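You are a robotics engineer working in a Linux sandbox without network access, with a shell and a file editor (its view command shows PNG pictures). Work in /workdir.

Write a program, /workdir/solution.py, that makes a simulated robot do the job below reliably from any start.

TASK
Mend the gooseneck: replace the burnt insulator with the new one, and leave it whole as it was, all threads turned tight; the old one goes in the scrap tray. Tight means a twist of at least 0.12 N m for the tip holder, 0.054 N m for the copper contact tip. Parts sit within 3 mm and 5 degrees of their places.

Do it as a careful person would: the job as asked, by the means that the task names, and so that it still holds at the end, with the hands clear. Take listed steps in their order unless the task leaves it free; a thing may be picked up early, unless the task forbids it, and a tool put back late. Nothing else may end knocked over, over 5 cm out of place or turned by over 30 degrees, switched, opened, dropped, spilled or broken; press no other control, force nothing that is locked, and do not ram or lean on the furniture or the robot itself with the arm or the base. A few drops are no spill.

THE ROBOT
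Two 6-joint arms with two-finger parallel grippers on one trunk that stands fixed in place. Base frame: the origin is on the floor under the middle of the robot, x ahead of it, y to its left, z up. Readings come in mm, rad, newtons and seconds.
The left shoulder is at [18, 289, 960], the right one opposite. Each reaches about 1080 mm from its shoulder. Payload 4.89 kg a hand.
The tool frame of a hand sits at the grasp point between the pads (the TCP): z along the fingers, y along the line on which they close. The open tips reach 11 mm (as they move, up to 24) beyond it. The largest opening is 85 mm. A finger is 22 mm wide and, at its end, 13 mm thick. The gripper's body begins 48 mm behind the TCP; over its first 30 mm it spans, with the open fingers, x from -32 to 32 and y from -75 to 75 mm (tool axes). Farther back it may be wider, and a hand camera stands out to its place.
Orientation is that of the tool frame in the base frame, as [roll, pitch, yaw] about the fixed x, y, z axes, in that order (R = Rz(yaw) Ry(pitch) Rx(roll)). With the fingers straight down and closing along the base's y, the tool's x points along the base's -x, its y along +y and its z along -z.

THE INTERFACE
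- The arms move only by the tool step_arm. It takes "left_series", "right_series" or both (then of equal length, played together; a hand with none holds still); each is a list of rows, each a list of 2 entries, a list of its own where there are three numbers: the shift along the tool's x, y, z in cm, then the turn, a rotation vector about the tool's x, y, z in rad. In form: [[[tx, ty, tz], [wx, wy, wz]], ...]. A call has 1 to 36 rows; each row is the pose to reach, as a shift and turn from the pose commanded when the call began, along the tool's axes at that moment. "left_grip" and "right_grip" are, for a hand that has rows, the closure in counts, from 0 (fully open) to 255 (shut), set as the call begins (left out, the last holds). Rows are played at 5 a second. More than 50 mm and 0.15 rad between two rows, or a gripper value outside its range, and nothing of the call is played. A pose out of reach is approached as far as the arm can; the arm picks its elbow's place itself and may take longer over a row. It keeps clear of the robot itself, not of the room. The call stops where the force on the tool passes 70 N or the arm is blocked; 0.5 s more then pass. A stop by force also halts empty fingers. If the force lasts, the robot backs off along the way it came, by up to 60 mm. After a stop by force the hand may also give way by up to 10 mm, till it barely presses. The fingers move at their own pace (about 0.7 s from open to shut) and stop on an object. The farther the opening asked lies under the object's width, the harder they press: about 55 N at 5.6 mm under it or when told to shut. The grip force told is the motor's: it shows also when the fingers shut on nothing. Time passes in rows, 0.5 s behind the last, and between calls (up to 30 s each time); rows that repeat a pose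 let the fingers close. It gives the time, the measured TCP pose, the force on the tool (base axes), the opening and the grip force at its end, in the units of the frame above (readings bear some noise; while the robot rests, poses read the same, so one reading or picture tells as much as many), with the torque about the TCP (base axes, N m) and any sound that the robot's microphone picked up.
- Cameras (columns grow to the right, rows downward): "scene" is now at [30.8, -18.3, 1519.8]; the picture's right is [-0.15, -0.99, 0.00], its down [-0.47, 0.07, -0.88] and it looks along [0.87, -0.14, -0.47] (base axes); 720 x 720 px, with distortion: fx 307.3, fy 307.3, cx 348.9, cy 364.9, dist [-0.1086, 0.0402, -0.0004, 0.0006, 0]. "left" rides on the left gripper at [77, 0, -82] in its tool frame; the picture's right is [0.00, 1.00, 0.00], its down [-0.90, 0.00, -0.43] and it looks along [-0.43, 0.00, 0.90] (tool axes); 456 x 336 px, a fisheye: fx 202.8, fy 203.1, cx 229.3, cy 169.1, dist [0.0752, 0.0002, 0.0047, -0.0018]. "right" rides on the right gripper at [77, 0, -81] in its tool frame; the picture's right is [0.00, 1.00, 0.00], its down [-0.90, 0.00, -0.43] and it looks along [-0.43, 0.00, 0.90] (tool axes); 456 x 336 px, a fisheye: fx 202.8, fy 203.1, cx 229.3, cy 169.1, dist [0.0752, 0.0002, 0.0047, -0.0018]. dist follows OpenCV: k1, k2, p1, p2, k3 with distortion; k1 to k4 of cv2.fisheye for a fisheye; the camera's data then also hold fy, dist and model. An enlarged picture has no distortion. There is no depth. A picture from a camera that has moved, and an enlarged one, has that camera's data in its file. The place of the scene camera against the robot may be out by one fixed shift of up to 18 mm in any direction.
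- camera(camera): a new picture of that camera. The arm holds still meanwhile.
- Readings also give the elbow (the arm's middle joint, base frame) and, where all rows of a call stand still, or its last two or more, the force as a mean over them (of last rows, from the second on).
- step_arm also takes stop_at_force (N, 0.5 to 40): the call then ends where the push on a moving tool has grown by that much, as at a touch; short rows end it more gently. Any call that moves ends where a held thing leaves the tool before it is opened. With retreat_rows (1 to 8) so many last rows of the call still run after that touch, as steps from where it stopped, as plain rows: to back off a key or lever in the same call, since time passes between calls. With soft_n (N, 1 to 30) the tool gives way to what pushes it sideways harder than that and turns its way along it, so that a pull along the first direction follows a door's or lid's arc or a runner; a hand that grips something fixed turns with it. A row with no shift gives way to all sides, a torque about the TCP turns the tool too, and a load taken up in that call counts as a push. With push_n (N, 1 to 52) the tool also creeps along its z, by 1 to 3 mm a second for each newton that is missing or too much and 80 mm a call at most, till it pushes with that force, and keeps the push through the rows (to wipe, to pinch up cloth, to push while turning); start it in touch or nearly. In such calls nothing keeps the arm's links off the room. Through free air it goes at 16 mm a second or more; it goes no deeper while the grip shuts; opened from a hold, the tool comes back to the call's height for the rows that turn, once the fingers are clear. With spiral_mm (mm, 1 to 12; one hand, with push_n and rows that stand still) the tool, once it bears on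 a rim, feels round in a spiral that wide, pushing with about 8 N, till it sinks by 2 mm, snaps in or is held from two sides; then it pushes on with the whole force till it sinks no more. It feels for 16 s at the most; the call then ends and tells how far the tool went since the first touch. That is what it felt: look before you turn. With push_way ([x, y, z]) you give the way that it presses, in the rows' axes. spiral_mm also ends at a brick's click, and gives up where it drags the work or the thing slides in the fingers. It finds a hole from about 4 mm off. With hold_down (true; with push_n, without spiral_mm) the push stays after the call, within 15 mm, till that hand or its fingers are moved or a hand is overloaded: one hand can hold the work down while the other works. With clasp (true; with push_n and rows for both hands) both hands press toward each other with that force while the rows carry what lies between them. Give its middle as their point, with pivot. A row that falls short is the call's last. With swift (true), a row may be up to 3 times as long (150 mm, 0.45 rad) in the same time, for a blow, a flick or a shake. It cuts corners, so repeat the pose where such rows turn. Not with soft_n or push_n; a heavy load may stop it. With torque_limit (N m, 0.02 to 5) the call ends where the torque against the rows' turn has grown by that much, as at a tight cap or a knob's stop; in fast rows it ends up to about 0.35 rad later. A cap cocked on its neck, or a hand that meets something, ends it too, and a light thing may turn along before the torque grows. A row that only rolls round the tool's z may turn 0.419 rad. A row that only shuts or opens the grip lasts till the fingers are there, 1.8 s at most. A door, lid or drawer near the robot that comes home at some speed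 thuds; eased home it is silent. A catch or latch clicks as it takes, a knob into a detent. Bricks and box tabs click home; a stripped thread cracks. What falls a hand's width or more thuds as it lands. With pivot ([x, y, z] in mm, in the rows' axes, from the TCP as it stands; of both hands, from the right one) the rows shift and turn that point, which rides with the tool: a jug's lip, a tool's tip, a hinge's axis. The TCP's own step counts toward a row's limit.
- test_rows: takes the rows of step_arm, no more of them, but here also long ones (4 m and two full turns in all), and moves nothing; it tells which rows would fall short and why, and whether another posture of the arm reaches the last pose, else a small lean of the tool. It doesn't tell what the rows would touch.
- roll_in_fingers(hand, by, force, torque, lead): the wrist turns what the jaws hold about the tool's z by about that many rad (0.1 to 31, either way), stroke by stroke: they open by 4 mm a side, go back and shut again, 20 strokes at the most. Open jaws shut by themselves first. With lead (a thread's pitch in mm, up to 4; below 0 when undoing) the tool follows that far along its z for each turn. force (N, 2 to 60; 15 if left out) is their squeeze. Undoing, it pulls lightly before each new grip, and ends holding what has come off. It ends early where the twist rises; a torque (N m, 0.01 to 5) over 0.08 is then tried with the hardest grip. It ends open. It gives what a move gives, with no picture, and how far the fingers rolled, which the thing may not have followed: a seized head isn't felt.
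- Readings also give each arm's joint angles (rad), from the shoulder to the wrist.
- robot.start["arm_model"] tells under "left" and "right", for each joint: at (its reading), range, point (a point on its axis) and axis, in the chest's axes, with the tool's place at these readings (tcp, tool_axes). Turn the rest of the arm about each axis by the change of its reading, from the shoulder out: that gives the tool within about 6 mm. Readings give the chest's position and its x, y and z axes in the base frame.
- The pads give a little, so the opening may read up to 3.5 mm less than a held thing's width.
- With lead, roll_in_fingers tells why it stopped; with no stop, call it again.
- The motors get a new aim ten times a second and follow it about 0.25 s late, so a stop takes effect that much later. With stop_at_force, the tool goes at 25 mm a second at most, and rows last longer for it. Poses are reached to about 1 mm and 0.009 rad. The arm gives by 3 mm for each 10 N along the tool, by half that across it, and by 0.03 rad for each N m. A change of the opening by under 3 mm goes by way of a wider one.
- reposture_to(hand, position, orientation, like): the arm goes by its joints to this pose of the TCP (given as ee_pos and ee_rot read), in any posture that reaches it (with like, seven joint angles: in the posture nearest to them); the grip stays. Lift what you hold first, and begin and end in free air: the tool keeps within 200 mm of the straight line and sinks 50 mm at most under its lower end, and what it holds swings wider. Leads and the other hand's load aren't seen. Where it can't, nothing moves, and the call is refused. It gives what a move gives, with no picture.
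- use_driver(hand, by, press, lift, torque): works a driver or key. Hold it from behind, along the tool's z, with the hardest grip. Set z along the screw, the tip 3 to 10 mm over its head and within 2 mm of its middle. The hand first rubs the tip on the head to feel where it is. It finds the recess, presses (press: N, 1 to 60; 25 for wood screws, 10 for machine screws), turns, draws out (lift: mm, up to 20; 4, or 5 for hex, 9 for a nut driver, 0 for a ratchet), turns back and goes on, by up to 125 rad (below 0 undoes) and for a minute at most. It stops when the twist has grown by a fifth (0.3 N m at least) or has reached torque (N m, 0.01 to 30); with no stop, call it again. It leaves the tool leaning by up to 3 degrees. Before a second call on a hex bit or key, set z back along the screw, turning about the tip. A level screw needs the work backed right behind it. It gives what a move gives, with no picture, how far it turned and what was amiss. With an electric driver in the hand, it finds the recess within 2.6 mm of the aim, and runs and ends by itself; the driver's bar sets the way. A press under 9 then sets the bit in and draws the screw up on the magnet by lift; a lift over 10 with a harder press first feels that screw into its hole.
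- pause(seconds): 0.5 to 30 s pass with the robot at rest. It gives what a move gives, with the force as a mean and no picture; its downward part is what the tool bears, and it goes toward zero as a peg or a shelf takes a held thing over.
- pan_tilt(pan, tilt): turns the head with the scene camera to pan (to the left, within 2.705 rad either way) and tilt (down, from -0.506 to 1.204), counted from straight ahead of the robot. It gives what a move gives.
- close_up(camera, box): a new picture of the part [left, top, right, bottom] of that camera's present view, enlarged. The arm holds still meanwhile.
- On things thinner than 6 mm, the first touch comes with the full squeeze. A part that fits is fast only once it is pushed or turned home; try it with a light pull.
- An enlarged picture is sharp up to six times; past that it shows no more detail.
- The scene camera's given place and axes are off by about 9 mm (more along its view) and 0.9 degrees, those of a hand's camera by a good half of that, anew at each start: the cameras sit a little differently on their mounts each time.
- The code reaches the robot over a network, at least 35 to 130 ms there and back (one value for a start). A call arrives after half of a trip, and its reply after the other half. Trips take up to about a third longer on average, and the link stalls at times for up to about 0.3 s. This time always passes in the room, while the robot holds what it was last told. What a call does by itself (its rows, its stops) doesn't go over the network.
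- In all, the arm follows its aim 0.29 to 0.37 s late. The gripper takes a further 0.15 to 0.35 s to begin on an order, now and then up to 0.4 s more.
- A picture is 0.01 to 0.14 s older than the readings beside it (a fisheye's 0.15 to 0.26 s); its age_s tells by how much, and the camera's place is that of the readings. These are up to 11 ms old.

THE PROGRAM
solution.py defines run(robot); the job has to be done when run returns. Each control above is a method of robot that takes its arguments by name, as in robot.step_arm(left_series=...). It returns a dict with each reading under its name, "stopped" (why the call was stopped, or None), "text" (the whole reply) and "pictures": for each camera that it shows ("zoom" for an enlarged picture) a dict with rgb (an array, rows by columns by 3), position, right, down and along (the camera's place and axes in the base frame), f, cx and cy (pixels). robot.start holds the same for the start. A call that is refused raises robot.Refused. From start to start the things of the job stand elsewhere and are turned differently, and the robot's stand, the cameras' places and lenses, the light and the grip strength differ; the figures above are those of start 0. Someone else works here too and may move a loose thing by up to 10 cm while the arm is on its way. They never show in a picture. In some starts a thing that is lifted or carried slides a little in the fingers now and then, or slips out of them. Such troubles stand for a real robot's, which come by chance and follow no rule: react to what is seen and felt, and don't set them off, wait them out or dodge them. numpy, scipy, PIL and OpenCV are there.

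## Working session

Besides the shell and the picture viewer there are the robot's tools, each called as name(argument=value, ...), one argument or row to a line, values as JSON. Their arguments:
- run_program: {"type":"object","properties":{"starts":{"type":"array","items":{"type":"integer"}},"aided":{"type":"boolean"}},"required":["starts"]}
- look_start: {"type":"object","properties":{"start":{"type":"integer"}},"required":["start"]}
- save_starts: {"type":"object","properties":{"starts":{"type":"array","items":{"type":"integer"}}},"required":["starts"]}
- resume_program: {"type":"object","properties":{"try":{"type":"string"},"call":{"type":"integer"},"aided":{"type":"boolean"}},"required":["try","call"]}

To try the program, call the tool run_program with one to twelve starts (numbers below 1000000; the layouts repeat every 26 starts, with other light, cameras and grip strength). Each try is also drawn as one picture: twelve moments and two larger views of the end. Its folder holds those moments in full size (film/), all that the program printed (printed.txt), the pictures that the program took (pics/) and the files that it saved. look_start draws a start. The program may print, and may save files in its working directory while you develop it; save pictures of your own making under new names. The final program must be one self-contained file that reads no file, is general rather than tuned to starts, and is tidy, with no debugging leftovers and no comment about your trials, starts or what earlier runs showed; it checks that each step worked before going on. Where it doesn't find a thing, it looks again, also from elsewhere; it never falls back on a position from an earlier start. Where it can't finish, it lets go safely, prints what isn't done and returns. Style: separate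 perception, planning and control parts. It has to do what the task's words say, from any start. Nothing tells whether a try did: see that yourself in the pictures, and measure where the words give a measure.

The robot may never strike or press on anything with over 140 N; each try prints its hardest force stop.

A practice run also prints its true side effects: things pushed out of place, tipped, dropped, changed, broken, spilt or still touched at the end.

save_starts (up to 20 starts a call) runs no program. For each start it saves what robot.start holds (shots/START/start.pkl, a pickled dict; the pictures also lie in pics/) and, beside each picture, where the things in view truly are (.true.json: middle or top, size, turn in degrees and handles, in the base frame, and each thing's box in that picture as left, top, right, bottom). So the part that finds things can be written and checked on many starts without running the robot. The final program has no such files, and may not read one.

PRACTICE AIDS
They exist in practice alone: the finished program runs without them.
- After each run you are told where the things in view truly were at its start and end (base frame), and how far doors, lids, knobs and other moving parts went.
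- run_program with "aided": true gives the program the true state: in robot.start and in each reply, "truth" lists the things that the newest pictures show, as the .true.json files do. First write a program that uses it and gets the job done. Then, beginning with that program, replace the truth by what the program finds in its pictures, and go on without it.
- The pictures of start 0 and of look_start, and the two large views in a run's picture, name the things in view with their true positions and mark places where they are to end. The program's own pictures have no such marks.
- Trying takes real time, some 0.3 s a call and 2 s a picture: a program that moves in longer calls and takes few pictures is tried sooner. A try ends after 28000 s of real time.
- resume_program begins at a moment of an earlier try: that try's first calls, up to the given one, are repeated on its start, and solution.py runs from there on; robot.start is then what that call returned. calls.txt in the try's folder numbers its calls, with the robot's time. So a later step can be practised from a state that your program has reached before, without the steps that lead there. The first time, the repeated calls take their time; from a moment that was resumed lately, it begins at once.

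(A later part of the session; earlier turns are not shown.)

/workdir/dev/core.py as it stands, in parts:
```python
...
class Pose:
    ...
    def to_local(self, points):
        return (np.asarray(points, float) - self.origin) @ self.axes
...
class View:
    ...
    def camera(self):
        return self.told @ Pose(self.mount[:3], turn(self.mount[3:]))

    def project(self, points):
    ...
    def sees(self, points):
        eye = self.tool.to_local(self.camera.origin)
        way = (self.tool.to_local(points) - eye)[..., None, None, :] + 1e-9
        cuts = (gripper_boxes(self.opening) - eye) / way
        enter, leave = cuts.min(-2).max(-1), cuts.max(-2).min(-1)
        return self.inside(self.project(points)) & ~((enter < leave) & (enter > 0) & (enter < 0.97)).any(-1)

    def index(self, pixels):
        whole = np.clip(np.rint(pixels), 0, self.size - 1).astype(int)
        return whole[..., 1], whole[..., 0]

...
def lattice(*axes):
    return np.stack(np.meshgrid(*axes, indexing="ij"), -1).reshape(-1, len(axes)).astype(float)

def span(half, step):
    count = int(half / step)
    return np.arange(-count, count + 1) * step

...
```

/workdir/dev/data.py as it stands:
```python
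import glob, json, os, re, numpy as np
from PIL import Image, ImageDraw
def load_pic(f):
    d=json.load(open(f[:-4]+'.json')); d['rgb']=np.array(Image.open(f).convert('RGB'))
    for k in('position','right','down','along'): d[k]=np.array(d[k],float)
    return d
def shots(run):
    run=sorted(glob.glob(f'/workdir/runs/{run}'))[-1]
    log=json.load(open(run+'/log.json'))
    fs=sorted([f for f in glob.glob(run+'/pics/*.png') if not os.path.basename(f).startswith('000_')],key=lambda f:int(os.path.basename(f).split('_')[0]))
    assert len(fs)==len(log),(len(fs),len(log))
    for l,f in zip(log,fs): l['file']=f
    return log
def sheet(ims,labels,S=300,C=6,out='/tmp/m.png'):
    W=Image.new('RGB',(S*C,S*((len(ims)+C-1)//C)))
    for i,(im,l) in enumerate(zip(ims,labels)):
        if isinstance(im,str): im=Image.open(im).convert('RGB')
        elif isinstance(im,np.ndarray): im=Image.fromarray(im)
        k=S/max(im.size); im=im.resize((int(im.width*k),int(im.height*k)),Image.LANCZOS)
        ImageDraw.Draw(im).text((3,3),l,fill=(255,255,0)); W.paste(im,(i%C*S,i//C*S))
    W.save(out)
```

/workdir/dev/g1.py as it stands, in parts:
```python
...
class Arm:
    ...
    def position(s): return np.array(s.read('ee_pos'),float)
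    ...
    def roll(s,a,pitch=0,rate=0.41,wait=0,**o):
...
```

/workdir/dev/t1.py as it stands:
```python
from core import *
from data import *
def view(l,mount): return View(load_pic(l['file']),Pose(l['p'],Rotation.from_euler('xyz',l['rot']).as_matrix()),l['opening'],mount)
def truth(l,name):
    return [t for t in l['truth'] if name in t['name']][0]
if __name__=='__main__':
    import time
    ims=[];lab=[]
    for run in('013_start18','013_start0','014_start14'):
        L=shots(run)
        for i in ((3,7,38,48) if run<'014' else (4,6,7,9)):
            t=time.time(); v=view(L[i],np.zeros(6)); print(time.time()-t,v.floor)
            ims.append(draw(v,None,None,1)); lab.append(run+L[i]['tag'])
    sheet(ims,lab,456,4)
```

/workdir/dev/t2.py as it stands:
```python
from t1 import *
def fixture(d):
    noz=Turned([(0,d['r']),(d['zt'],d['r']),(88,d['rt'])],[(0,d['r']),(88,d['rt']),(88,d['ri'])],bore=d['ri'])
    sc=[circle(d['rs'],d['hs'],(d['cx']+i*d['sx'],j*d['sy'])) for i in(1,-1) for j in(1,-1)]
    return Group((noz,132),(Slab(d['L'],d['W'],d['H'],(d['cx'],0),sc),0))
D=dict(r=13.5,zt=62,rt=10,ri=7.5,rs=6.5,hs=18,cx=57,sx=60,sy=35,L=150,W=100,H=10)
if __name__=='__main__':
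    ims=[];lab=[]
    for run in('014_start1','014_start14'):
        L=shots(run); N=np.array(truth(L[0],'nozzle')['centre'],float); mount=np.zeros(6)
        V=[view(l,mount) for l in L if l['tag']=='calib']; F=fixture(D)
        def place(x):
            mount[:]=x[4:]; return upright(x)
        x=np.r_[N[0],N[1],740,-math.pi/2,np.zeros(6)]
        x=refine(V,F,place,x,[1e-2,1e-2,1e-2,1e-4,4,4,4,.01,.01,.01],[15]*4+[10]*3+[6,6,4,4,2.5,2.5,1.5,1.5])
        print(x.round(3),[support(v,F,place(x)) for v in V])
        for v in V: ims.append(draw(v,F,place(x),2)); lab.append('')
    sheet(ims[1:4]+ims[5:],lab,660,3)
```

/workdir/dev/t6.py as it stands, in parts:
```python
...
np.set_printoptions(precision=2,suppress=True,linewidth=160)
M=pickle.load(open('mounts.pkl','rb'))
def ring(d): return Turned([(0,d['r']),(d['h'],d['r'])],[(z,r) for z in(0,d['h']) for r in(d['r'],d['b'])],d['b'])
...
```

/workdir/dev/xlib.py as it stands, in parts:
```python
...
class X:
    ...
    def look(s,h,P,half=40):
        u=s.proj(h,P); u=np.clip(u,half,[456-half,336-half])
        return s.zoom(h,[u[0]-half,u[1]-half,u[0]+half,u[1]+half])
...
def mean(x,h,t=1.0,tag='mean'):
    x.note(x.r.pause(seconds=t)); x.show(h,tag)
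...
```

View /tmp/m.png

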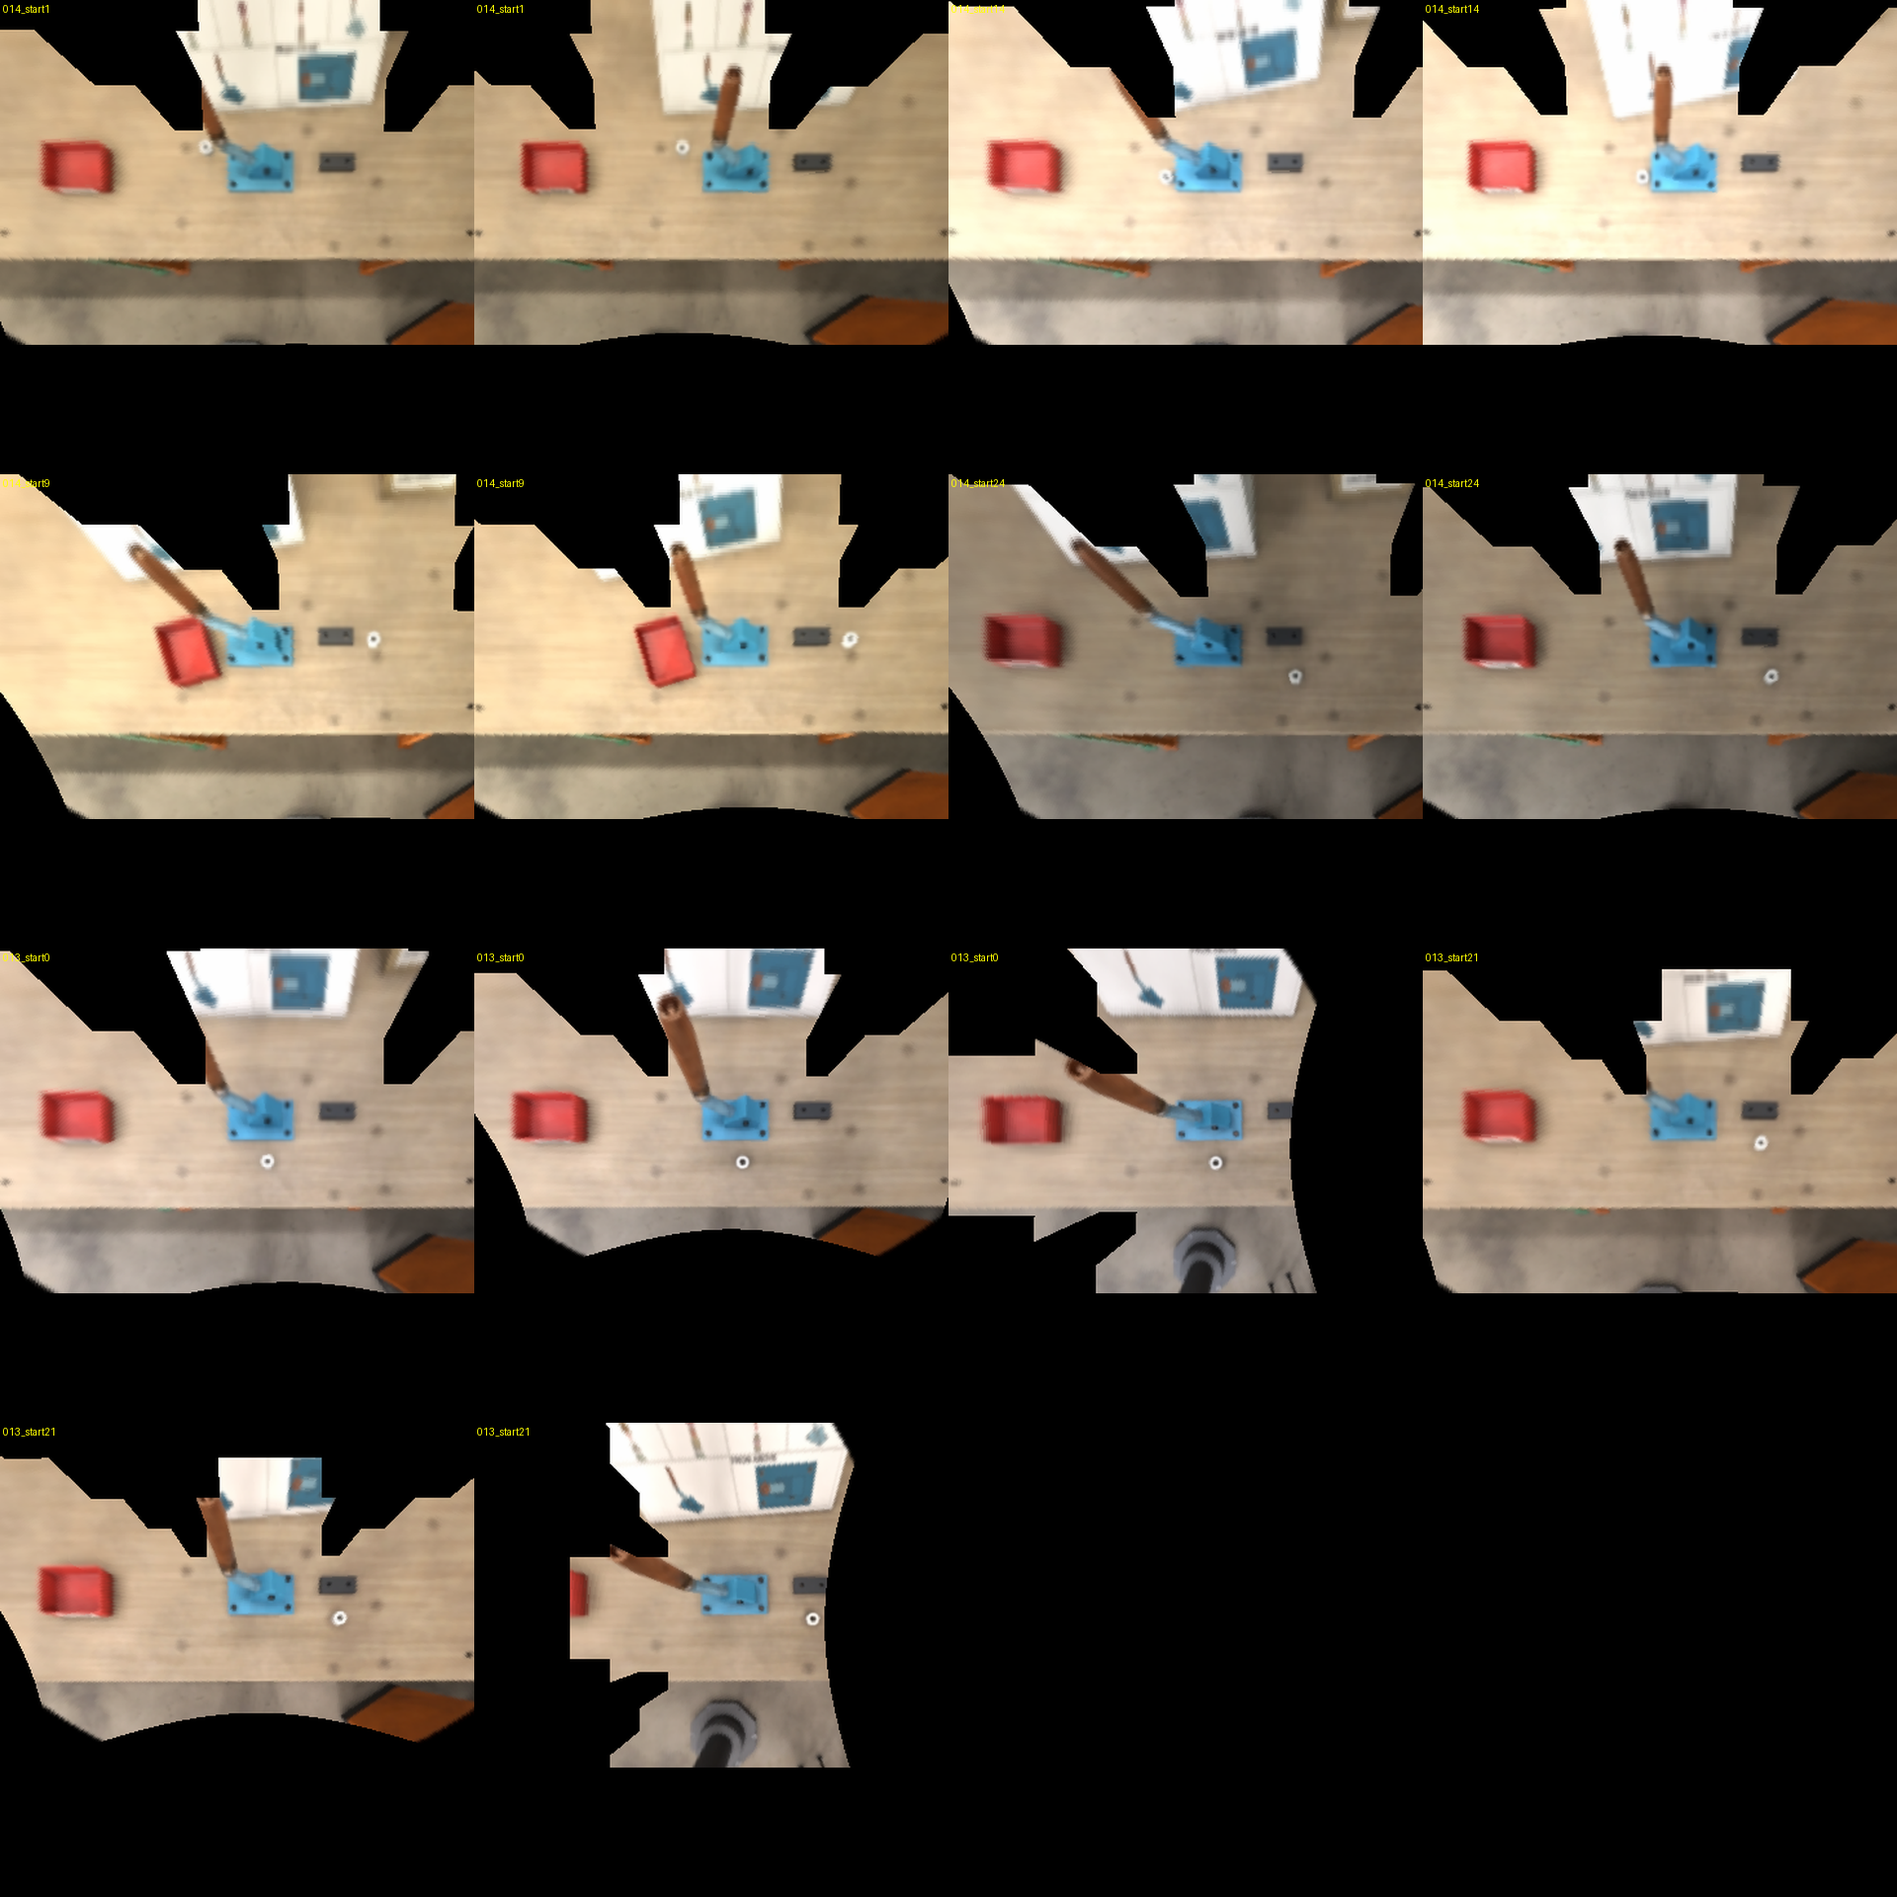

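```bash
cd /workdir/dev; cat > t8.py <<'E'
from t1 import *
import pickle,core,glob
from t6 import P,ring,holder,tip
from t2 import fixture,D
np.set_printoptions(precision=2,suppress=True,linewidth=170)
M=pickle.load(open('mounts.pkl','rb'))
core.View._find_edges=lambda s:None
def boxes(opening):
    half = opening / 2
    B = [((-32, -75, -78), (32, 75, -48))]
    for near, far, depth, back, tip in ((half, half+13, 11, -14, 24), (half, half+24, 14, -30, -4),(half*0.5, min(half+45, 75), 20, -48, -26)):
        B += [((-depth, near, back), (depth, far, tip)), ((-depth, -far, back), (depth, -near, tip))]
    return np.array(B, float)
core.gripper_boxes=boxes
def tone(c,w):
    t=np.log((c+4)/(w+4)); return np.stack([t.mean(-1),t[...,0]-t[...,1],t[...,2]-t[...,1]],-1)
R={}; ims=[];lab=[]
for run in sorted(M):
    L=shots(run); N=np.array(truth(L[0],'nozzle')['centre'],float)
    for l in L:
        w=l['tag'].split()
        if w[0] in('hover','placed','found') and l['side']=='right':
            try: t=truth(l,w[1])
            except: continue
            if t['centre'][2]>790 or t['centre'][2]<700: continue
            v=view(l,M[run]); c=np.array(t['centre'],float); r=min(t['size'][:2])/2*0.85
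            u=v.project(c); rad=r*v.focal[0]/v.camera.to_local(c)[2]
            yy,xx=np.indices(v.rgb.shape[:2]); m=np.hypot(xx-u[0],yy-u[1])<rad
            if m.sum()<50: continue
            wood=np.median(v.rgb[:330].reshape(-1,3),0)
            if wood[2]>wood[0]: continue
            T=tone(v.rgb[m],wood); R.setdefault(w[1]+('*' if w[0]=='found' else ''),[]).append([np.percentile(T[:,0],70),*np.median(T[:,1:],0)])
    l=[l for l in L if l['tag'] in('survey',) and 'zoom' not in l['file']][0]
    v=view(l,M[run]); G=lattice(span(400,4),span(550,4),[0])*[-1,-1,0]+[N[0],N[1],740]
    seen=v.sees(G); c=v.rgb[v.index(v.project(G))]; near=np.linalg.norm(G[:,:2]-N[:2],axis=1)<170
    wood=np.median(c[near&seen],0); T=tone(c,wood); sh=(len(span(400,4)),-1)
    q=lambda dx,dy: np.median(T[np.linalg.norm(G[:,:2]-N[:2]-[dx,dy],axis=1)<12],0)
    print(run,wood.round(),'plate',q(-35,-55),'block',q(20,-230),'tray',q(0,350),'floor',q(-250,0),q(-330,100),'far',q(-100,450),q(0,-450))
    ims.append(np.uint8(np.clip(128+(T[:,1]-T[:,2])*400,0,255)*seen).reshape(sh)[...,None].repeat(3,2)); lab.append(run)
for k,a in sorted(R.items()): a=np.array(a); print(k,len(a),a.min(0),np.median(a,0),a.max(0))
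sheet(ims,lab,390,5)
E
python t8.py
```

```text
013_start0 [201. 180. 166.] plate [-0.24 -0.64  0.31] block [-0.8  -0.13  0.15] tray [-0.34  0.81  0.06] floor [-0.48 -0.01 -0.01] [-0.16 -0.04  0.02] far [ 0.17 -0.   -0.04] [-0.12  0.02 -0.06]
013_start15 [170. 158. 138.] plate [-0.16 -0.67  0.32] block [-0.84 -0.09  0.13] tray [-0.47  0.88  0.05] floor [-0.39  0.02 -0.02] [-0.22  0.01 -0.  ] far [ 0.1   0.03 -0.05] [-0.23  0.04 -0.09]
013_start16 [186. 173. 153.] plate [-0.14 -0.66  0.31] block [-0.82 -0.11  0.13] tray [-0.4   0.81  0.04] floor [-0.39 -0.01 -0.01] [-0.26 -0.03  0.01] far [ 0.09  0.01 -0.04] [-0.19  0.02 -0.08]
013_start18 [185. 163. 141.] plate [-0.16 -0.66  0.32] block [-0.78 -0.11  0.14] tray [-0.43  0.81  0.06] floor [-0.47  0.   -0.01] [-0.23 -0.03  0.  ] far [ 0.09  0.   -0.03] [-0.11  0.02 -0.07]
013_start2 [203. 191. 171.] plate [-0.17 -0.57  0.3 ] block [-0.78 -0.12  0.14] tray [-0.34  0.77  0.06] floor [-0.89 -0.   -0.02] [-0.3  -0.04  0.01] far [ 0.09 -0.   -0.03] [-0.2   0.02 -0.07]
013_start20 [204. 183. 160.] plate [-0.18 -0.61  0.29] block [-0.84 -0.11  0.12] tray [-0.39  0.8   0.03] floor [-0.62 -0.02 -0.01] [-0.33 -0.04  0.01] far [ 0.09  0.01 -0.06] [-0.21  0.01 -0.08]
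013_start21 [185. 161. 141.] plate [-0.18 -0.71  0.33] block [-0.8  -0.12  0.14] tray [-0.41  0.83  0.07] floor [-0.44 -0.01 -0.  ] [-0.21 -0.02  0.01] far [ 0.08 -0.01 -0.02] [-0.06  0.02 -0.07]
013_start23 [135. 120.  97.] plate [-0.27 -0.88  0.39] block [-0.87 -0.11  0.16] tray [-0.47  0.89  0.06] floor [-0.1  -0.    0.03] [ 0.01 -0.01  0.04] far [ 0.17  0.02 -0.03] [-0.12  0.04 -0.06]
013_start3 [205. 175. 139.] plate [-0.2  -0.61  0.32] block [-0.76 -0.12  0.14] tray [-0.37  0.79  0.06] floor [-0.66 -0.01  0.  ] [-0.25 -0.04  0.02] far [ 0.11 -0.01 -0.02] [-0.12  0.01 -0.06]
013_start5 [174. 160. 137.] plate [-0.18 -0.61  0.32] block [-0.79 -0.12  0.15] tray [-0.37  0.78  0.06] floor [-0.62 -0.02  0.01] [-0.25 -0.04  0.03] far [ 0.09 -0.   -0.03] [-0.16  0.02 -0.06]
013_start7 [199. 167. 139.] plate [-0.16 -0.56  0.32] block [-0.77 -0.11  0.15] tray [-0.36  0.74  0.07] floor [-0.81 -0.   -0.  ] [-0.29 -0.05  0.03] far [ 0.07 -0.02 -0.02] [-0.15  0.02 -0.05]
013_start8 [191. 162. 132.] plate [-0.16 -0.59  0.31] block [-0.8  -0.11  0.15] tray [-0.39  0.81  0.05] floor [-0.66 -0.02 -0.  ] [-0.26 -0.04  0.02] far [ 0.1   0.   -0.03] [-0.15  0.01 -0.07]
014_start1 [200. 174. 142.] plate [-0.19 -0.64  0.31] block [-0.78 -0.11  0.14] tray [-0.4   0.79  0.05] floor [-0.58 -0.01 -0.02] [-0.22 -0.04  0.  ] far [ 0.07 -0.   -0.03] [-0.13  0.01 -0.07]
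014_start11 [192. 169. 140.] plate [-0.14 -0.71  0.32] block [-0.79 -0.12  0.13] tray [-0.45  0.84  0.04] floor [-0.54  0.   -0.02] [-0.26 -0.03  0.01] far [ 0.08  0.   -0.04] [-0.06  0.02 -0.05]
014_start12 [171. 153. 130.] plate [-0.22 -0.58  0.29] block [-0.73 -0.11  0.13] tray [-0.38  0.83  0.04] floor [-0.87  0.01 -0.04] [-0.2  -0.04 -0.  ] far [ 0.11 -0.   -0.04] [-0.18  0.02 -0.07]
014_start13 [161. 151. 130.] plate [-0.2  -0.82  0.38] block [-1.1  -0.1   0.16] tray [-0.44  0.94  0.07] floor [-0.15  0.02  0.04] [ 0.02 -0.01  0.05] far [ 0.14  0.03 -0.01] [-0.07  0.05 -0.04]
014_start14 [236. 213. 192.] plate [-0.21 -0.62  0.3 ] block [-0.74 -0.12  0.14] tray [-0.38  0.71  0.05] floor [-0.58  0.   -0.03] [-0.16 -0.04  0.01] far [ 0.11 -0.08 -0.04] [-0.13  0.02 -0.06]
014_start24 [135. 125. 109.] plate [-0.22 -0.85  0.4 ] block [-0.98 -0.12  0.17] tray [-0.42  0.87  0.08] floor [-0.08 -0.01  0.05] [ 0.06 -0.03  0.05] far [ 0.17  0.01 -0.01] [-0.14  0.04 -0.04]
014_start9 [223. 193. 163.] plate [-0.11 -0.61  0.29] block [-0.65 -0.13  0.11] tray [ 0.12 -0.03 -0.08] floor [-0.57 -0.03 -0.04] [-0.05 -0.07  0.  ] far [ 0.14 -0.04 -0.06] [-0.1  -0.01 -0.08]
burnt 11 [-0.74  0.09 -0.11] [-0.59  0.11 -0.08] [-0.48  0.12 -0.05]
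burnt* 4 [-0.65  0.1  -0.15] [-0.36  0.11 -0.05] [-0.34  0.12 -0.04]
copper 17 [-0.59  0.2  -0.44] [-0.29  0.33 -0.34] [-0.12  0.4  -0.28]
copper* 5 [-0.22  0.18 -0.15] [-0.12  0.23 -0.13] [ 0.49  0.28 -0.13]
diffuser 17 [-0.24  0.23  0.09] [0.01 0.26 0.16] [0.21 0.29 0.2 ]
diffuser* 4 [-0.32  0.12  0.02] [-0.07  0.23  0.12] [0.42 0.26 0.23]
green 21 [-0.79 -0.8  -0.35] [-0.58 -0.74 -0.32] [-0.52 -0.69 -0.29]
green* 2 [-0.74 -0.89 -0.24] [-0.57 -0.49 -0.08] [-0.39 -0.09  0.07]
holder 18 [-0.8   0.19 -0.71] [-0.65  0.2  -0.64] [-0.55  0.21 -0.6 ]
holder* 5 [-0.55  0.09 -0.58] [-0.23  0.1  -0.45] [ 0.39  0.15 -0.29]
new 11 [ 0.14 -0.12  0.09] [ 0.44 -0.11  0.13] [ 0.62 -0.08  0.14]
nozzle 17 [-0.75  0.37 -0.39] [-0.55  0.38 -0.33] [-0.44  0.4  -0.29]
nozzle* 6 [-0.54  0.18 -0.29] [-0.4   0.32 -0.22] [ 0.35  0.35 -0.13]
sleeve 21 [-0.38 -0.   -0.03] [-0.21  0.01 -0.  ] [-0.06  0.03  0.03]
sleeve* 5 [-0.55 -0.1   0.01] [ 0.04 -0.07  0.1 ] [0.33 0.02 0.14]
```

View /tmp/m.png

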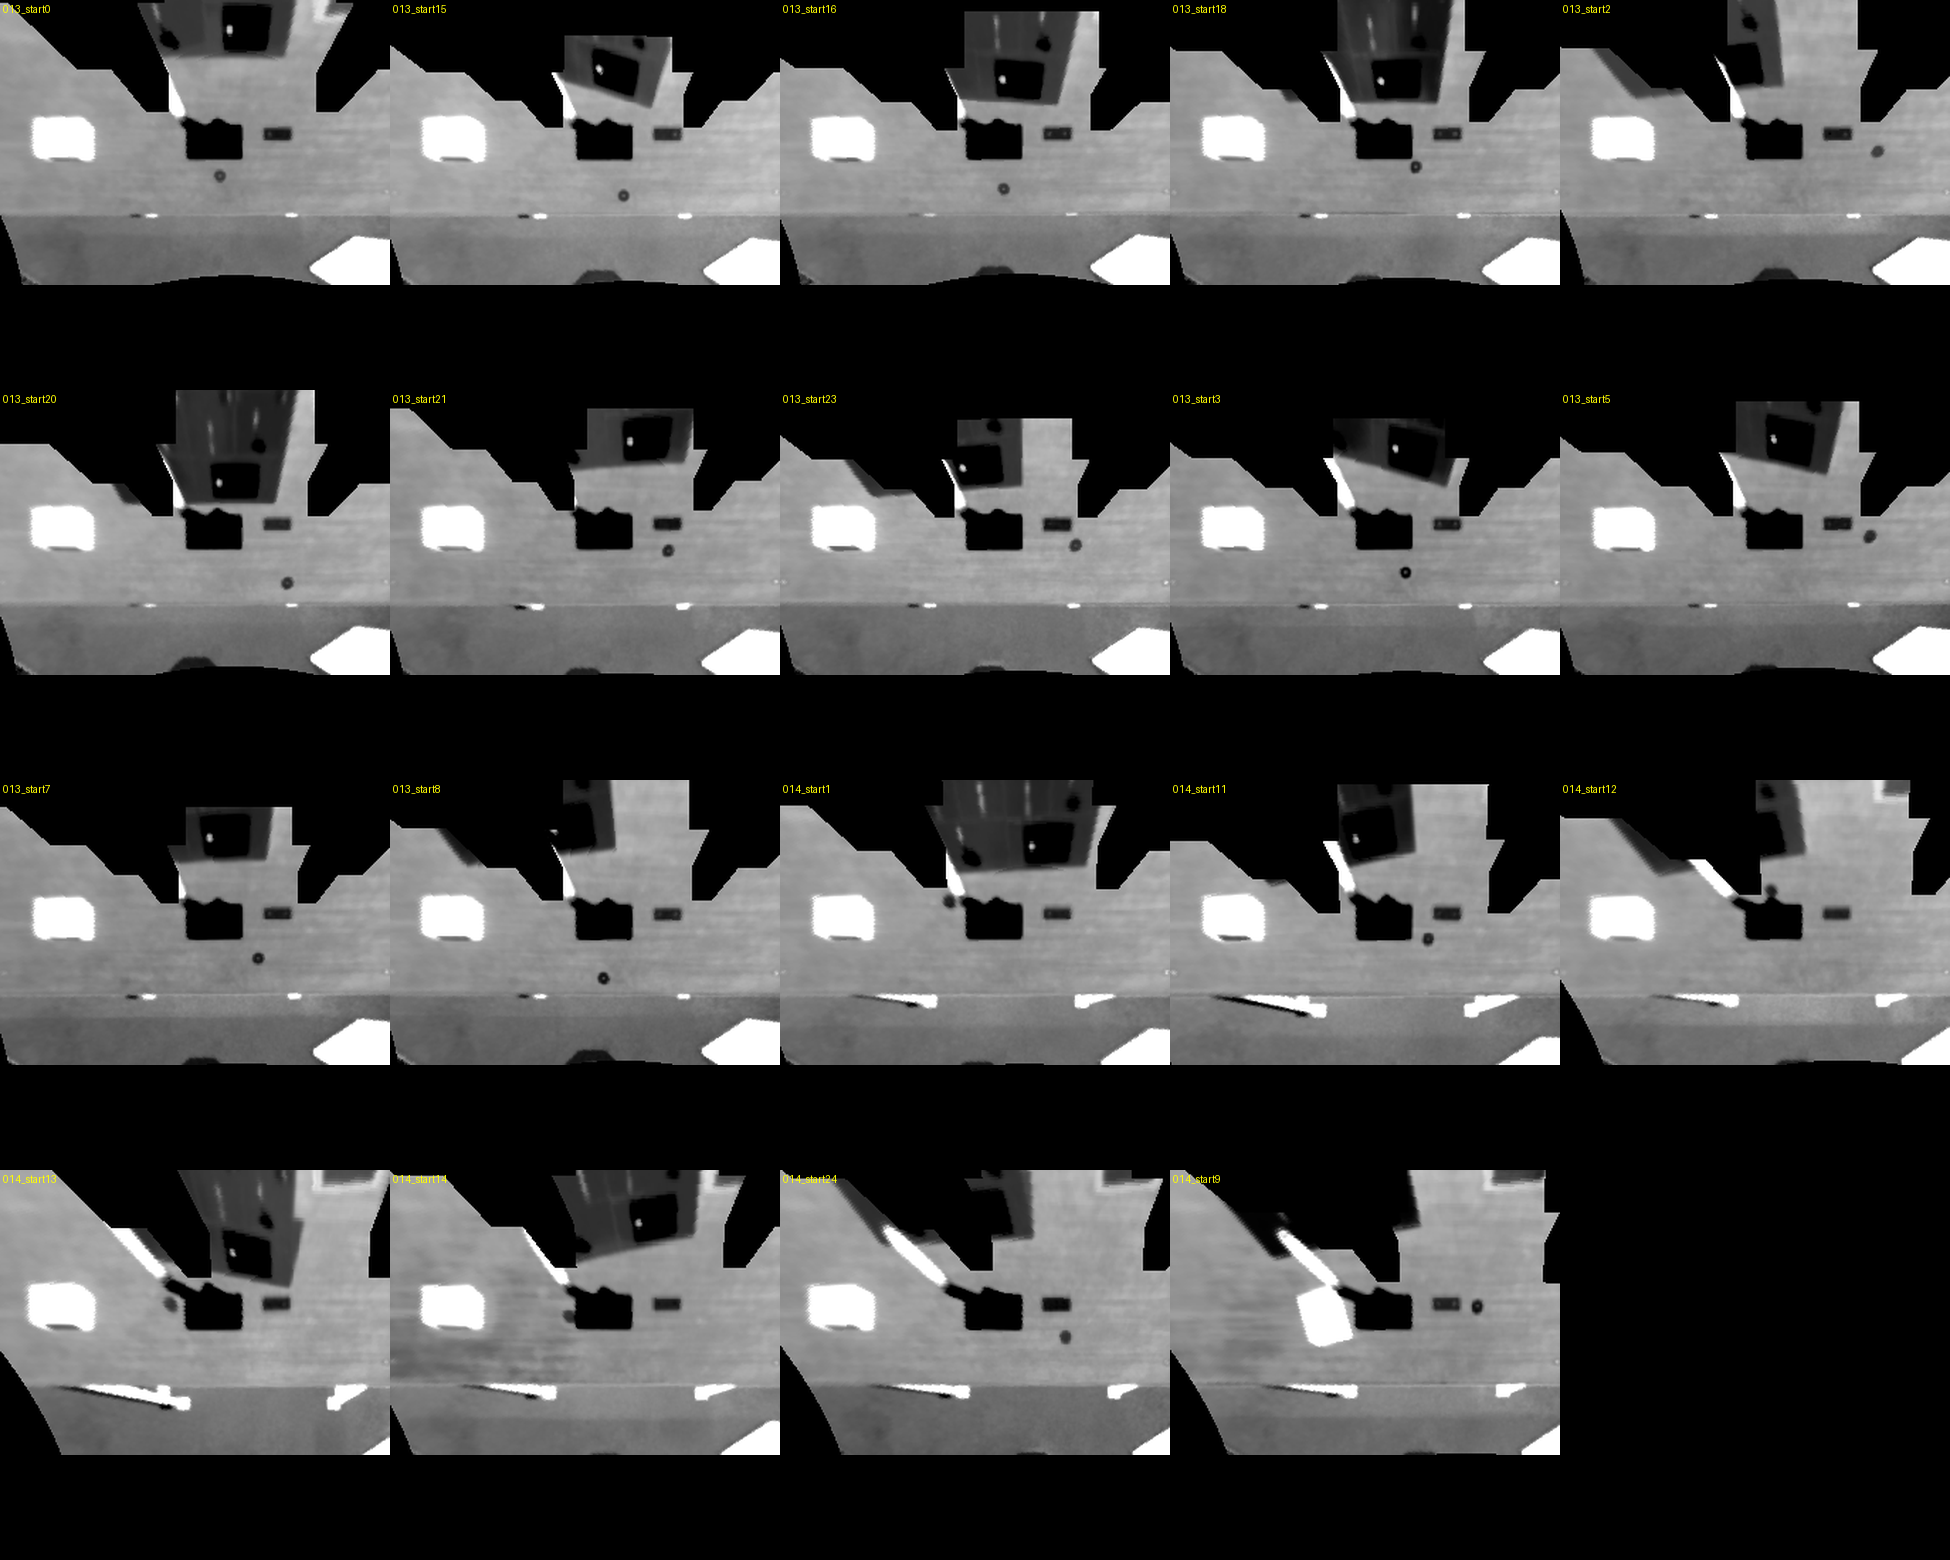

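```bash
cd /workdir/dev/src; cat > 1_geometry.py <<'E'
"""Replace the burnt insulator on the gooseneck of a welding torch.

The neck is stripped part by part onto the bench, built up again round the new
insulator, and the burnt one is put into the scrap tray.  Everything is located
with the hand cameras, by laying the outlines of known shapes on picture edges.

Units: mm, rad, N, N m.  Sections: geometry, the things of the job, perception,
planning, control, the job.
"""
import itertools
import math
from dataclasses import dataclass, replace
from functools import cached_property

import cv2
import numpy as np
from scipy.optimize import least_squares
from scipy.spatial.transform import Rotation


class Trouble(Exception):
    """A step did not work; it may be tried again after a new look."""


class Lost(Exception):
    """Something that the job needs cannot be found anywhere."""


# ----------------------------------------------------------------------------
# Geometry
# ----------------------------------------------------------------------------

UP = np.array([0.0, 0.0, 1.0])


def turn(vector):
    """The matrix of a rotation vector."""
    return cv2.Rodrigues(np.asarray(vector, float))[0]


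def unit(vectors):
    return vectors / (np.linalg.norm(vectors, axis=-1, keepdims=True) + 1e-12)


def wrapped(angle):
    return (angle + math.pi) % math.tau - math.pi


def apart(first, second):
    """Level distance between points."""
    return np.linalg.norm((np.asarray(first) - second)[..., :2], axis=-1)


def span(half, step):
    count = int(half / step)
    return np.arange(-count, count + 1) * step


def lattice(*axes):
    return np.stack(np.meshgrid(*axes, indexing="ij"), -1).reshape(-1, len(axes)).astype(float)


class Pose:
    """A frame: its origin, and its axes as the columns of a matrix."""

    def __init__(self, origin, axes=None):
        self.origin = np.array(origin, float)
        self.axes = np.eye(3) if axes is None else axes

    @classmethod
    def upright(cls, origin, yaw=0.0):
        return cls(origin, turn(UP * yaw))

    @property
    def axis(self):
        return self.axes[:, 2]

    @property
    def yaw(self):
        return math.atan2(self.axes[1, 0], self.axes[0, 0])

    def __matmul__(self, other):
        return Pose(self.to_world(other.origin), self.axes @ other.axes)

    def inverse(self):
        return Pose(-self.axes.T @ self.origin, self.axes.T)

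    def to_world(self, points):
        return np.asarray(points, float) @ self.axes.T + self.origin

    def to_local(self, points):
        return (np.asarray(points, float) - self.origin) @ self.axes

    def shifted(self, shift):
        return Pose(self.origin + shift, self.axes)

    def turned(self, vector, about):
        matrix = turn(vector)
        return Pose(about + matrix @ (self.origin - about), matrix @ self.axes)

    def spun(self, angle):
        return Pose(self.origin, self.axes @ turn(UP * angle))


@dataclass(frozen=True, eq=False)
class Stance:
    """A tool pose whose fingers close along a level line.

    With no lean they point down; a lean swings them towards the heading `yaw`,
    away from the camera.  The yaw is not wrapped, as it tells the wrist's roll.
    """

    position: np.ndarray
    yaw: float
    lean: float = 0.0

    @cached_property
    def pose(self):
        axes = turn(UP * self.yaw) @ turn((0, -self.lean, 0)) @ np.diag([-1.0, 1.0, -1.0])
        return Pose(self.position, axes)

    @classmethod
    def carrying(cls, local, point, yaw, lean):
        """The stance that brings a point of the tool frame to a point of the room."""
        return cls(point - cls(np.zeros(3), yaw, lean).pose.to_world(local), yaw, lean)

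    def shifted(self, shift):
        return replace(self, position=self.position + shift)

    def no_lower_than(self, height):
        return self.shifted(UP * max(0.0, height - self.position[2]))

    def toward(self, other, share):
        return Stance(self.position + share * (other.position - self.position),
                      self.yaw + share * (other.yaw - self.yaw),
                      self.lean + share * (other.lean - self.lean))

    def gap(self, other):
        """The distance and the angle to another stance."""
        return (np.linalg.norm(other.position - self.position),
                math.hypot(other.yaw - self.yaw, other.lean - self.lean))


def circle(radius, height, centre=(0, 0)):
    """Points and tangents of a level circle."""
    angle = np.linspace(0, math.tau, int(np.clip(math.tau * radius, 16, 64)), endpoint=False)
    cos, sin, zero = np.cos(angle), np.sin(angle), 0 * angle
    return np.c_[centre[0] + radius * cos, centre[1] + radius * sin, zero + height], np.c_[-sin, cos, zero]


def line(start, end, step=1.2):
    """Points and tangents of a straight edge."""
    start, way = np.array(start, float), np.subtract(end, start)
    share = np.linspace(0, 1, int(np.linalg.norm(way) / step) + 3)[1:-1, None]
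    return start + share * way, 0 * share + unit(way)


def joined(pieces):
    return tuple(np.concatenate(column) for column in zip(*pieces))


def filled_box(low, high, step):
    return lattice(*(np.linspace(a, b, math.ceil((b - a) / step) + 1) for a, b in zip(low, high)))


class Turned:
    """A turned solid standing on its foot at the origin.

    `profile` and `rims` are (height, radius) pairs; `hexagon` is the lower and
    upper height of a spanner section and its width across the flats.
    """

    def __init__(self, profile, rims, bore=0.0, hexagon=None):
        self.heights, self.radii = np.array(profile, float).T
        self.length, self.bore, self.hexagon = self.heights[-1], bore, hexagon
        self.middle = UP * self.length / 2
        self.radius = max(self.radii.max(), hexagon[2] / 2 if hexagon else 0)
        self.spins = np.arange(5) * math.pi / 15 if hexagon else [0.0]
        pieces = [circle(radius, height) for height, radius in rims]
        if hexagon:
            low, high, across = hexagon
            corners = [turn(UP * k * math.pi / 3) @ (across / math.sqrt(3), 0, 0) for k in range(7)]
            for a, b in zip(corners, corners[1:]):
                pieces += [line(a + z * UP, b + z * UP) for z in (low, high)]
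                pieces.append(line(a + low * UP, a + high * UP))
        self.rims = joined(pieces)
        levels = np.linspace(0, self.length, int(self.length / 7) + 2)
        hoops = [circle(np.interp(z, self.heights, self.radii), z)[0][::4] for z in levels]
        self.skin = np.concatenate([self.rims[0][::5], *hoops])

    def encloses(self, points, margin=0.3):
        x, y, z = np.moveaxis(points, -1, 0)
        radius = np.hypot(x, y)
        solid = (z > margin) & (z < self.length - margin) & (radius < np.interp(z, self.heights, self.radii) - margin)
        if self.hexagon:
            low, high, across = self.hexagon
            reach = np.maximum(abs(y), abs(y) / 2 + abs(x) * math.sqrt(0.75))
            solid |= (z > low + margin) & (z < high - margin) & (reach < across / 2 - margin)
        return solid & (radius > self.bore + margin)

    def edges(self, eye):
        """Points and tangents of the rims and flanks that show from `eye`."""
        pieces = [self.rims]
        aside, bearing = math.hypot(eye[0], eye[1]) + 1e-6, math.atan2(eye[1], eye[0])
        for z0, z1, r0, r1 in zip(self.heights, self.heights[1:], self.radii, self.radii[1:]):
            if z1 - z0 < 2 or self.hexagon and self.hexagon[:2] == (z0, z1):
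                continue
            cosine = (r0 + (r1 - r0) * (eye[2] - z0) / (z1 - z0)) / aside
            for side in (1, -1) if abs(cosine) < 1 else ():
                out = turn(UP * (bearing + side * math.acos(cosine)))[:, 0]
                pieces.append(line(r0 * out + z0 * UP, r1 * out + z1 * UP))
        points, tangents = joined(pieces)
        sight = points[:, None] + unit(eye - points)[:, None] * np.geomspace(0.8, 60, 18)[:, None]
        shown = ~self.encloses(sight).any(1)
        return points[shown], tangents[shown]


class Slab:
    """A rectangular thing on the bench, with further edges (`marks`) on it."""

    spins = [0.0]

    def __init__(self, length, width, height, centre=(0, 0), marks=(), hollow=False):
        self.half, self.height, self.marks = np.array([length, width]) / 2, height, list(marks)
        self.middle = np.array([*centre, height / 2])
        self.skin = filled_box((*(centre - self.half), height % 8), (*(centre + self.half), height), 8)
        if hollow:
            self.skin = self.skin[(abs(self.skin[:, :2] - centre) > self.half - 1).any(1)]

    def edges(self, eye):
        corners = self.middle[:2] + self.half * [(1, 1), (-1, 1), (-1, -1), (1, -1)]
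        pieces = list(self.marks)
        for a, b in zip(corners, np.roll(corners, -1, 0)):
            facing = (eye[:2] - a) @ ((a + b) / 2 - self.middle[:2]) > 0
            pieces += [line((*a, z), (*b, z), 2.5) for z in ((0, self.height) if facing else (self.height,))]
        return joined(pieces)


class Stack:
    """Shapes that stand at given heights over a common origin."""

    spins = [0.0]

    def __init__(self, *members):
        self.members = members
        self.skin = np.concatenate([shape.skin + height * UP for shape, height in members])
        self.middle = self.skin.mean(0)

    def edges(self, eye):
        pieces = [(shape.edges(eye - height * UP), height) for shape, height in self.members]
        return joined([(points + height * UP, tangents) for (points, tangents), height in pieces])


E
cat > 2_things.py <<'E'
# ----------------------------------------------------------------------------
# The things of the job
# ----------------------------------------------------------------------------

@dataclass(frozen=True, eq=False)
class Part:
    """A part of the neck.  Its heights count from the bench, along the neck's axis."""

    name: str
    shape: Turned
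    seat: float             # height of its foot when it is in place
    mouth: float            # height that its foot has to clear to come off
    tint: tuple             # lowest and highest (brightness, red, blue), against the bench
    grip: float = 1.4       # how far above its foot the fingertips stay when it stands
    waist: float = 0.0      # how far from its foot the fingertips take it when it lies
    lean: float = 0.0       # best lean of the hand that holds it upright
    push: float = 5.0       # force that brings it on to its seat
    tight: float = 0.0      # least twist of its thread, if it has one
    two_way: bool = False   # whether it is the same either way up

    @property
    def width(self):
        return 2 * self.shape.radius


def ring(name, diameter, length, seat, mouth, tint):
    radius, bore, chamfer = diameter / 2, 7.0, 0.25
    rims = [(z, r) for z in (chamfer, length - chamfer) for r in (radius - chamfer, bore + chamfer / 2)]
    shape = Turned([(0, radius), (length, radius)], rims, bore)
    return Part(name, shape, seat, mouth, tint, waist=length / 2 - 2, two_way=True)


STUD_TOP = 164.5
PITCH = 1.25        # of both threads
THREAD = 5.0        # how far a threaded part rises before it is free
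COPPER = ((-9, 0.12, -9), (9, 9, -0.06))

BURNT = ring("burnt insulator", 28, 14, 118, STUD_TOP, ((-9, 0.0, -0.3), (-0.15, 0.3, 0.05)))
NEW = ring("new insulator", 28, 14, 118, STUD_TOP, ((-0.05, -0.3, 0.02), (9, 0.0, 0.35)))
SEAL = ring("green ring", 20, 8, 132, STUD_TOP, ((-9, -9, -9), (9, -0.25, 9)))
SLEEVE = ring("steel sleeve", 20, 16, 140, STUD_TOP, ((-9, -0.25, -0.12), (9, 0.09, 0.3)))
DIFFUSER = ring("gas diffuser", 20, 14, 166, 188, ((-9, 0.08, 0.0), (9, 9, 9)))
HOLDER = Part(
    "tip holder",
    Turned([(0, 6.4), (10, 6.4), (32, 6.4)], [(0, 4), (10, 6.4), (31.8, 6.3), (31.8, 4.5)], 4.3, (0, 10, 16.7)),
    seat=156, mouth=STUD_TOP, tint=((-9, -0.05, -9), (9, 0.3, -0.2)), waist=22.5, push=3, tight=0.12)
TIP = Part(
    "contact tip",
    Turned([(0, 3.8), (7, 3.8), (7, 5.5), (17, 5.5), (26, 5.5), (33, 4.2), (37, 2.8)],
           [(0, 3.5), (17, 5.5), (37, 2.6), (37, 0.65)], 0, (7, 17, 11.8)),
    seat=181, mouth=188, tint=COPPER, grip=8.8, waist=13, push=3, tight=0.054)
NOZZLE = Part(
    "gas nozzle",
    Turned([(0, 13.5), (68, 13.5), (88, 10)], [(0, 13.4), (88, 10), (88, 7.2)], 7.2),
    seat=132, mouth=218, tint=COPPER, grip=35, waist=38, lean=0.35, push=20)

OVER_INSULATOR = (SEAL, SLEEVE, HOLDER, DIFFUSER, TIP, NOZZLE)

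# The neck's frame lies on the bench under its upright end; x runs towards its clamp.
PLATE = Slab(149.6, 89.7, 6.2, (55, 0),
             [circle(5.7, 12.4, (55 + x, y)) for x in (-61.8, 61.8) for y in (-32.8, 32.8)])
WHOLE_NECK = Stack((PLATE, 0), (NOZZLE.shape, NOZZLE.seat))
BARE_NECK = np.concatenate([
    PLATE.skin,
    *(filled_box((50 + x, y - 5, 13), (60 + x, y + 5, 13), 5) for x in (-62, 62) for y in (-33, 33)),
    filled_box((44, -28, 10), (112, 22, 42), 9),
    filled_box((48, -28, 50), (96, 22, 76), 9),
    *(circle(16, 0)[0][::5] + point for point in line((60, 0, 46), (0, 0, 108), 6)[0]),
    *(circle(14, z)[0][::4] for z in (106, 112, 118)),
    *(circle(6, z)[0][::4] for z in np.linspace(124, STUD_TOP, 8))])

BLOCK_HOLES = ((22, 0), (-22, 0))
BLOCK = Slab(80, 36, 12, marks=[circle(4.7, 12, hole) for hole in BLOCK_HOLES])
TIP_IN_BLOCK = BLOCK.height - 7.0   # height of the tip's foot when it stands in a hole
TRAY = Slab(130, 100, 32, hollow=True)
TRAY_FLOOR = 4.0
# The leaflet's frame lies in the middle of its lower edge; it leans back along x.
LEAFLET = lattice(np.linspace(0, 1, 26), span(230, 11.5)) @ [(193, 0, 265), (0, 1, 0)] - (6, 0, 0)

FINGERTIP = 24.2    # how far the nearly shut fingers reach beyond the tool's origin
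PAD = 11.0          # half the width of a finger
WIDE_OPEN = 85.0


def finger_boxes(opening):
    """Corners of the boxes that hold the pads, links and palm on the +y side of the tool."""
    half = opening / 2
    return np.array([((-PAD, half, -14), (PAD, half + 13, FINGERTIP)),
                     ((-14, half, -30), (14, half + 24, -4)),
                     ((-20, half / 2, -48), (20, min(half + 45, 75), -26)),
                     ((-32, 0, -78), (32, 75, -48))])


BODY_BOXES = np.array([((-42, 0, -200), (42, 46, -78)),      # the gripper's body and the flange
                       ((32, 0, -115), (100, 22, -64))])     # the camera


E
```

```text
(no output)
```

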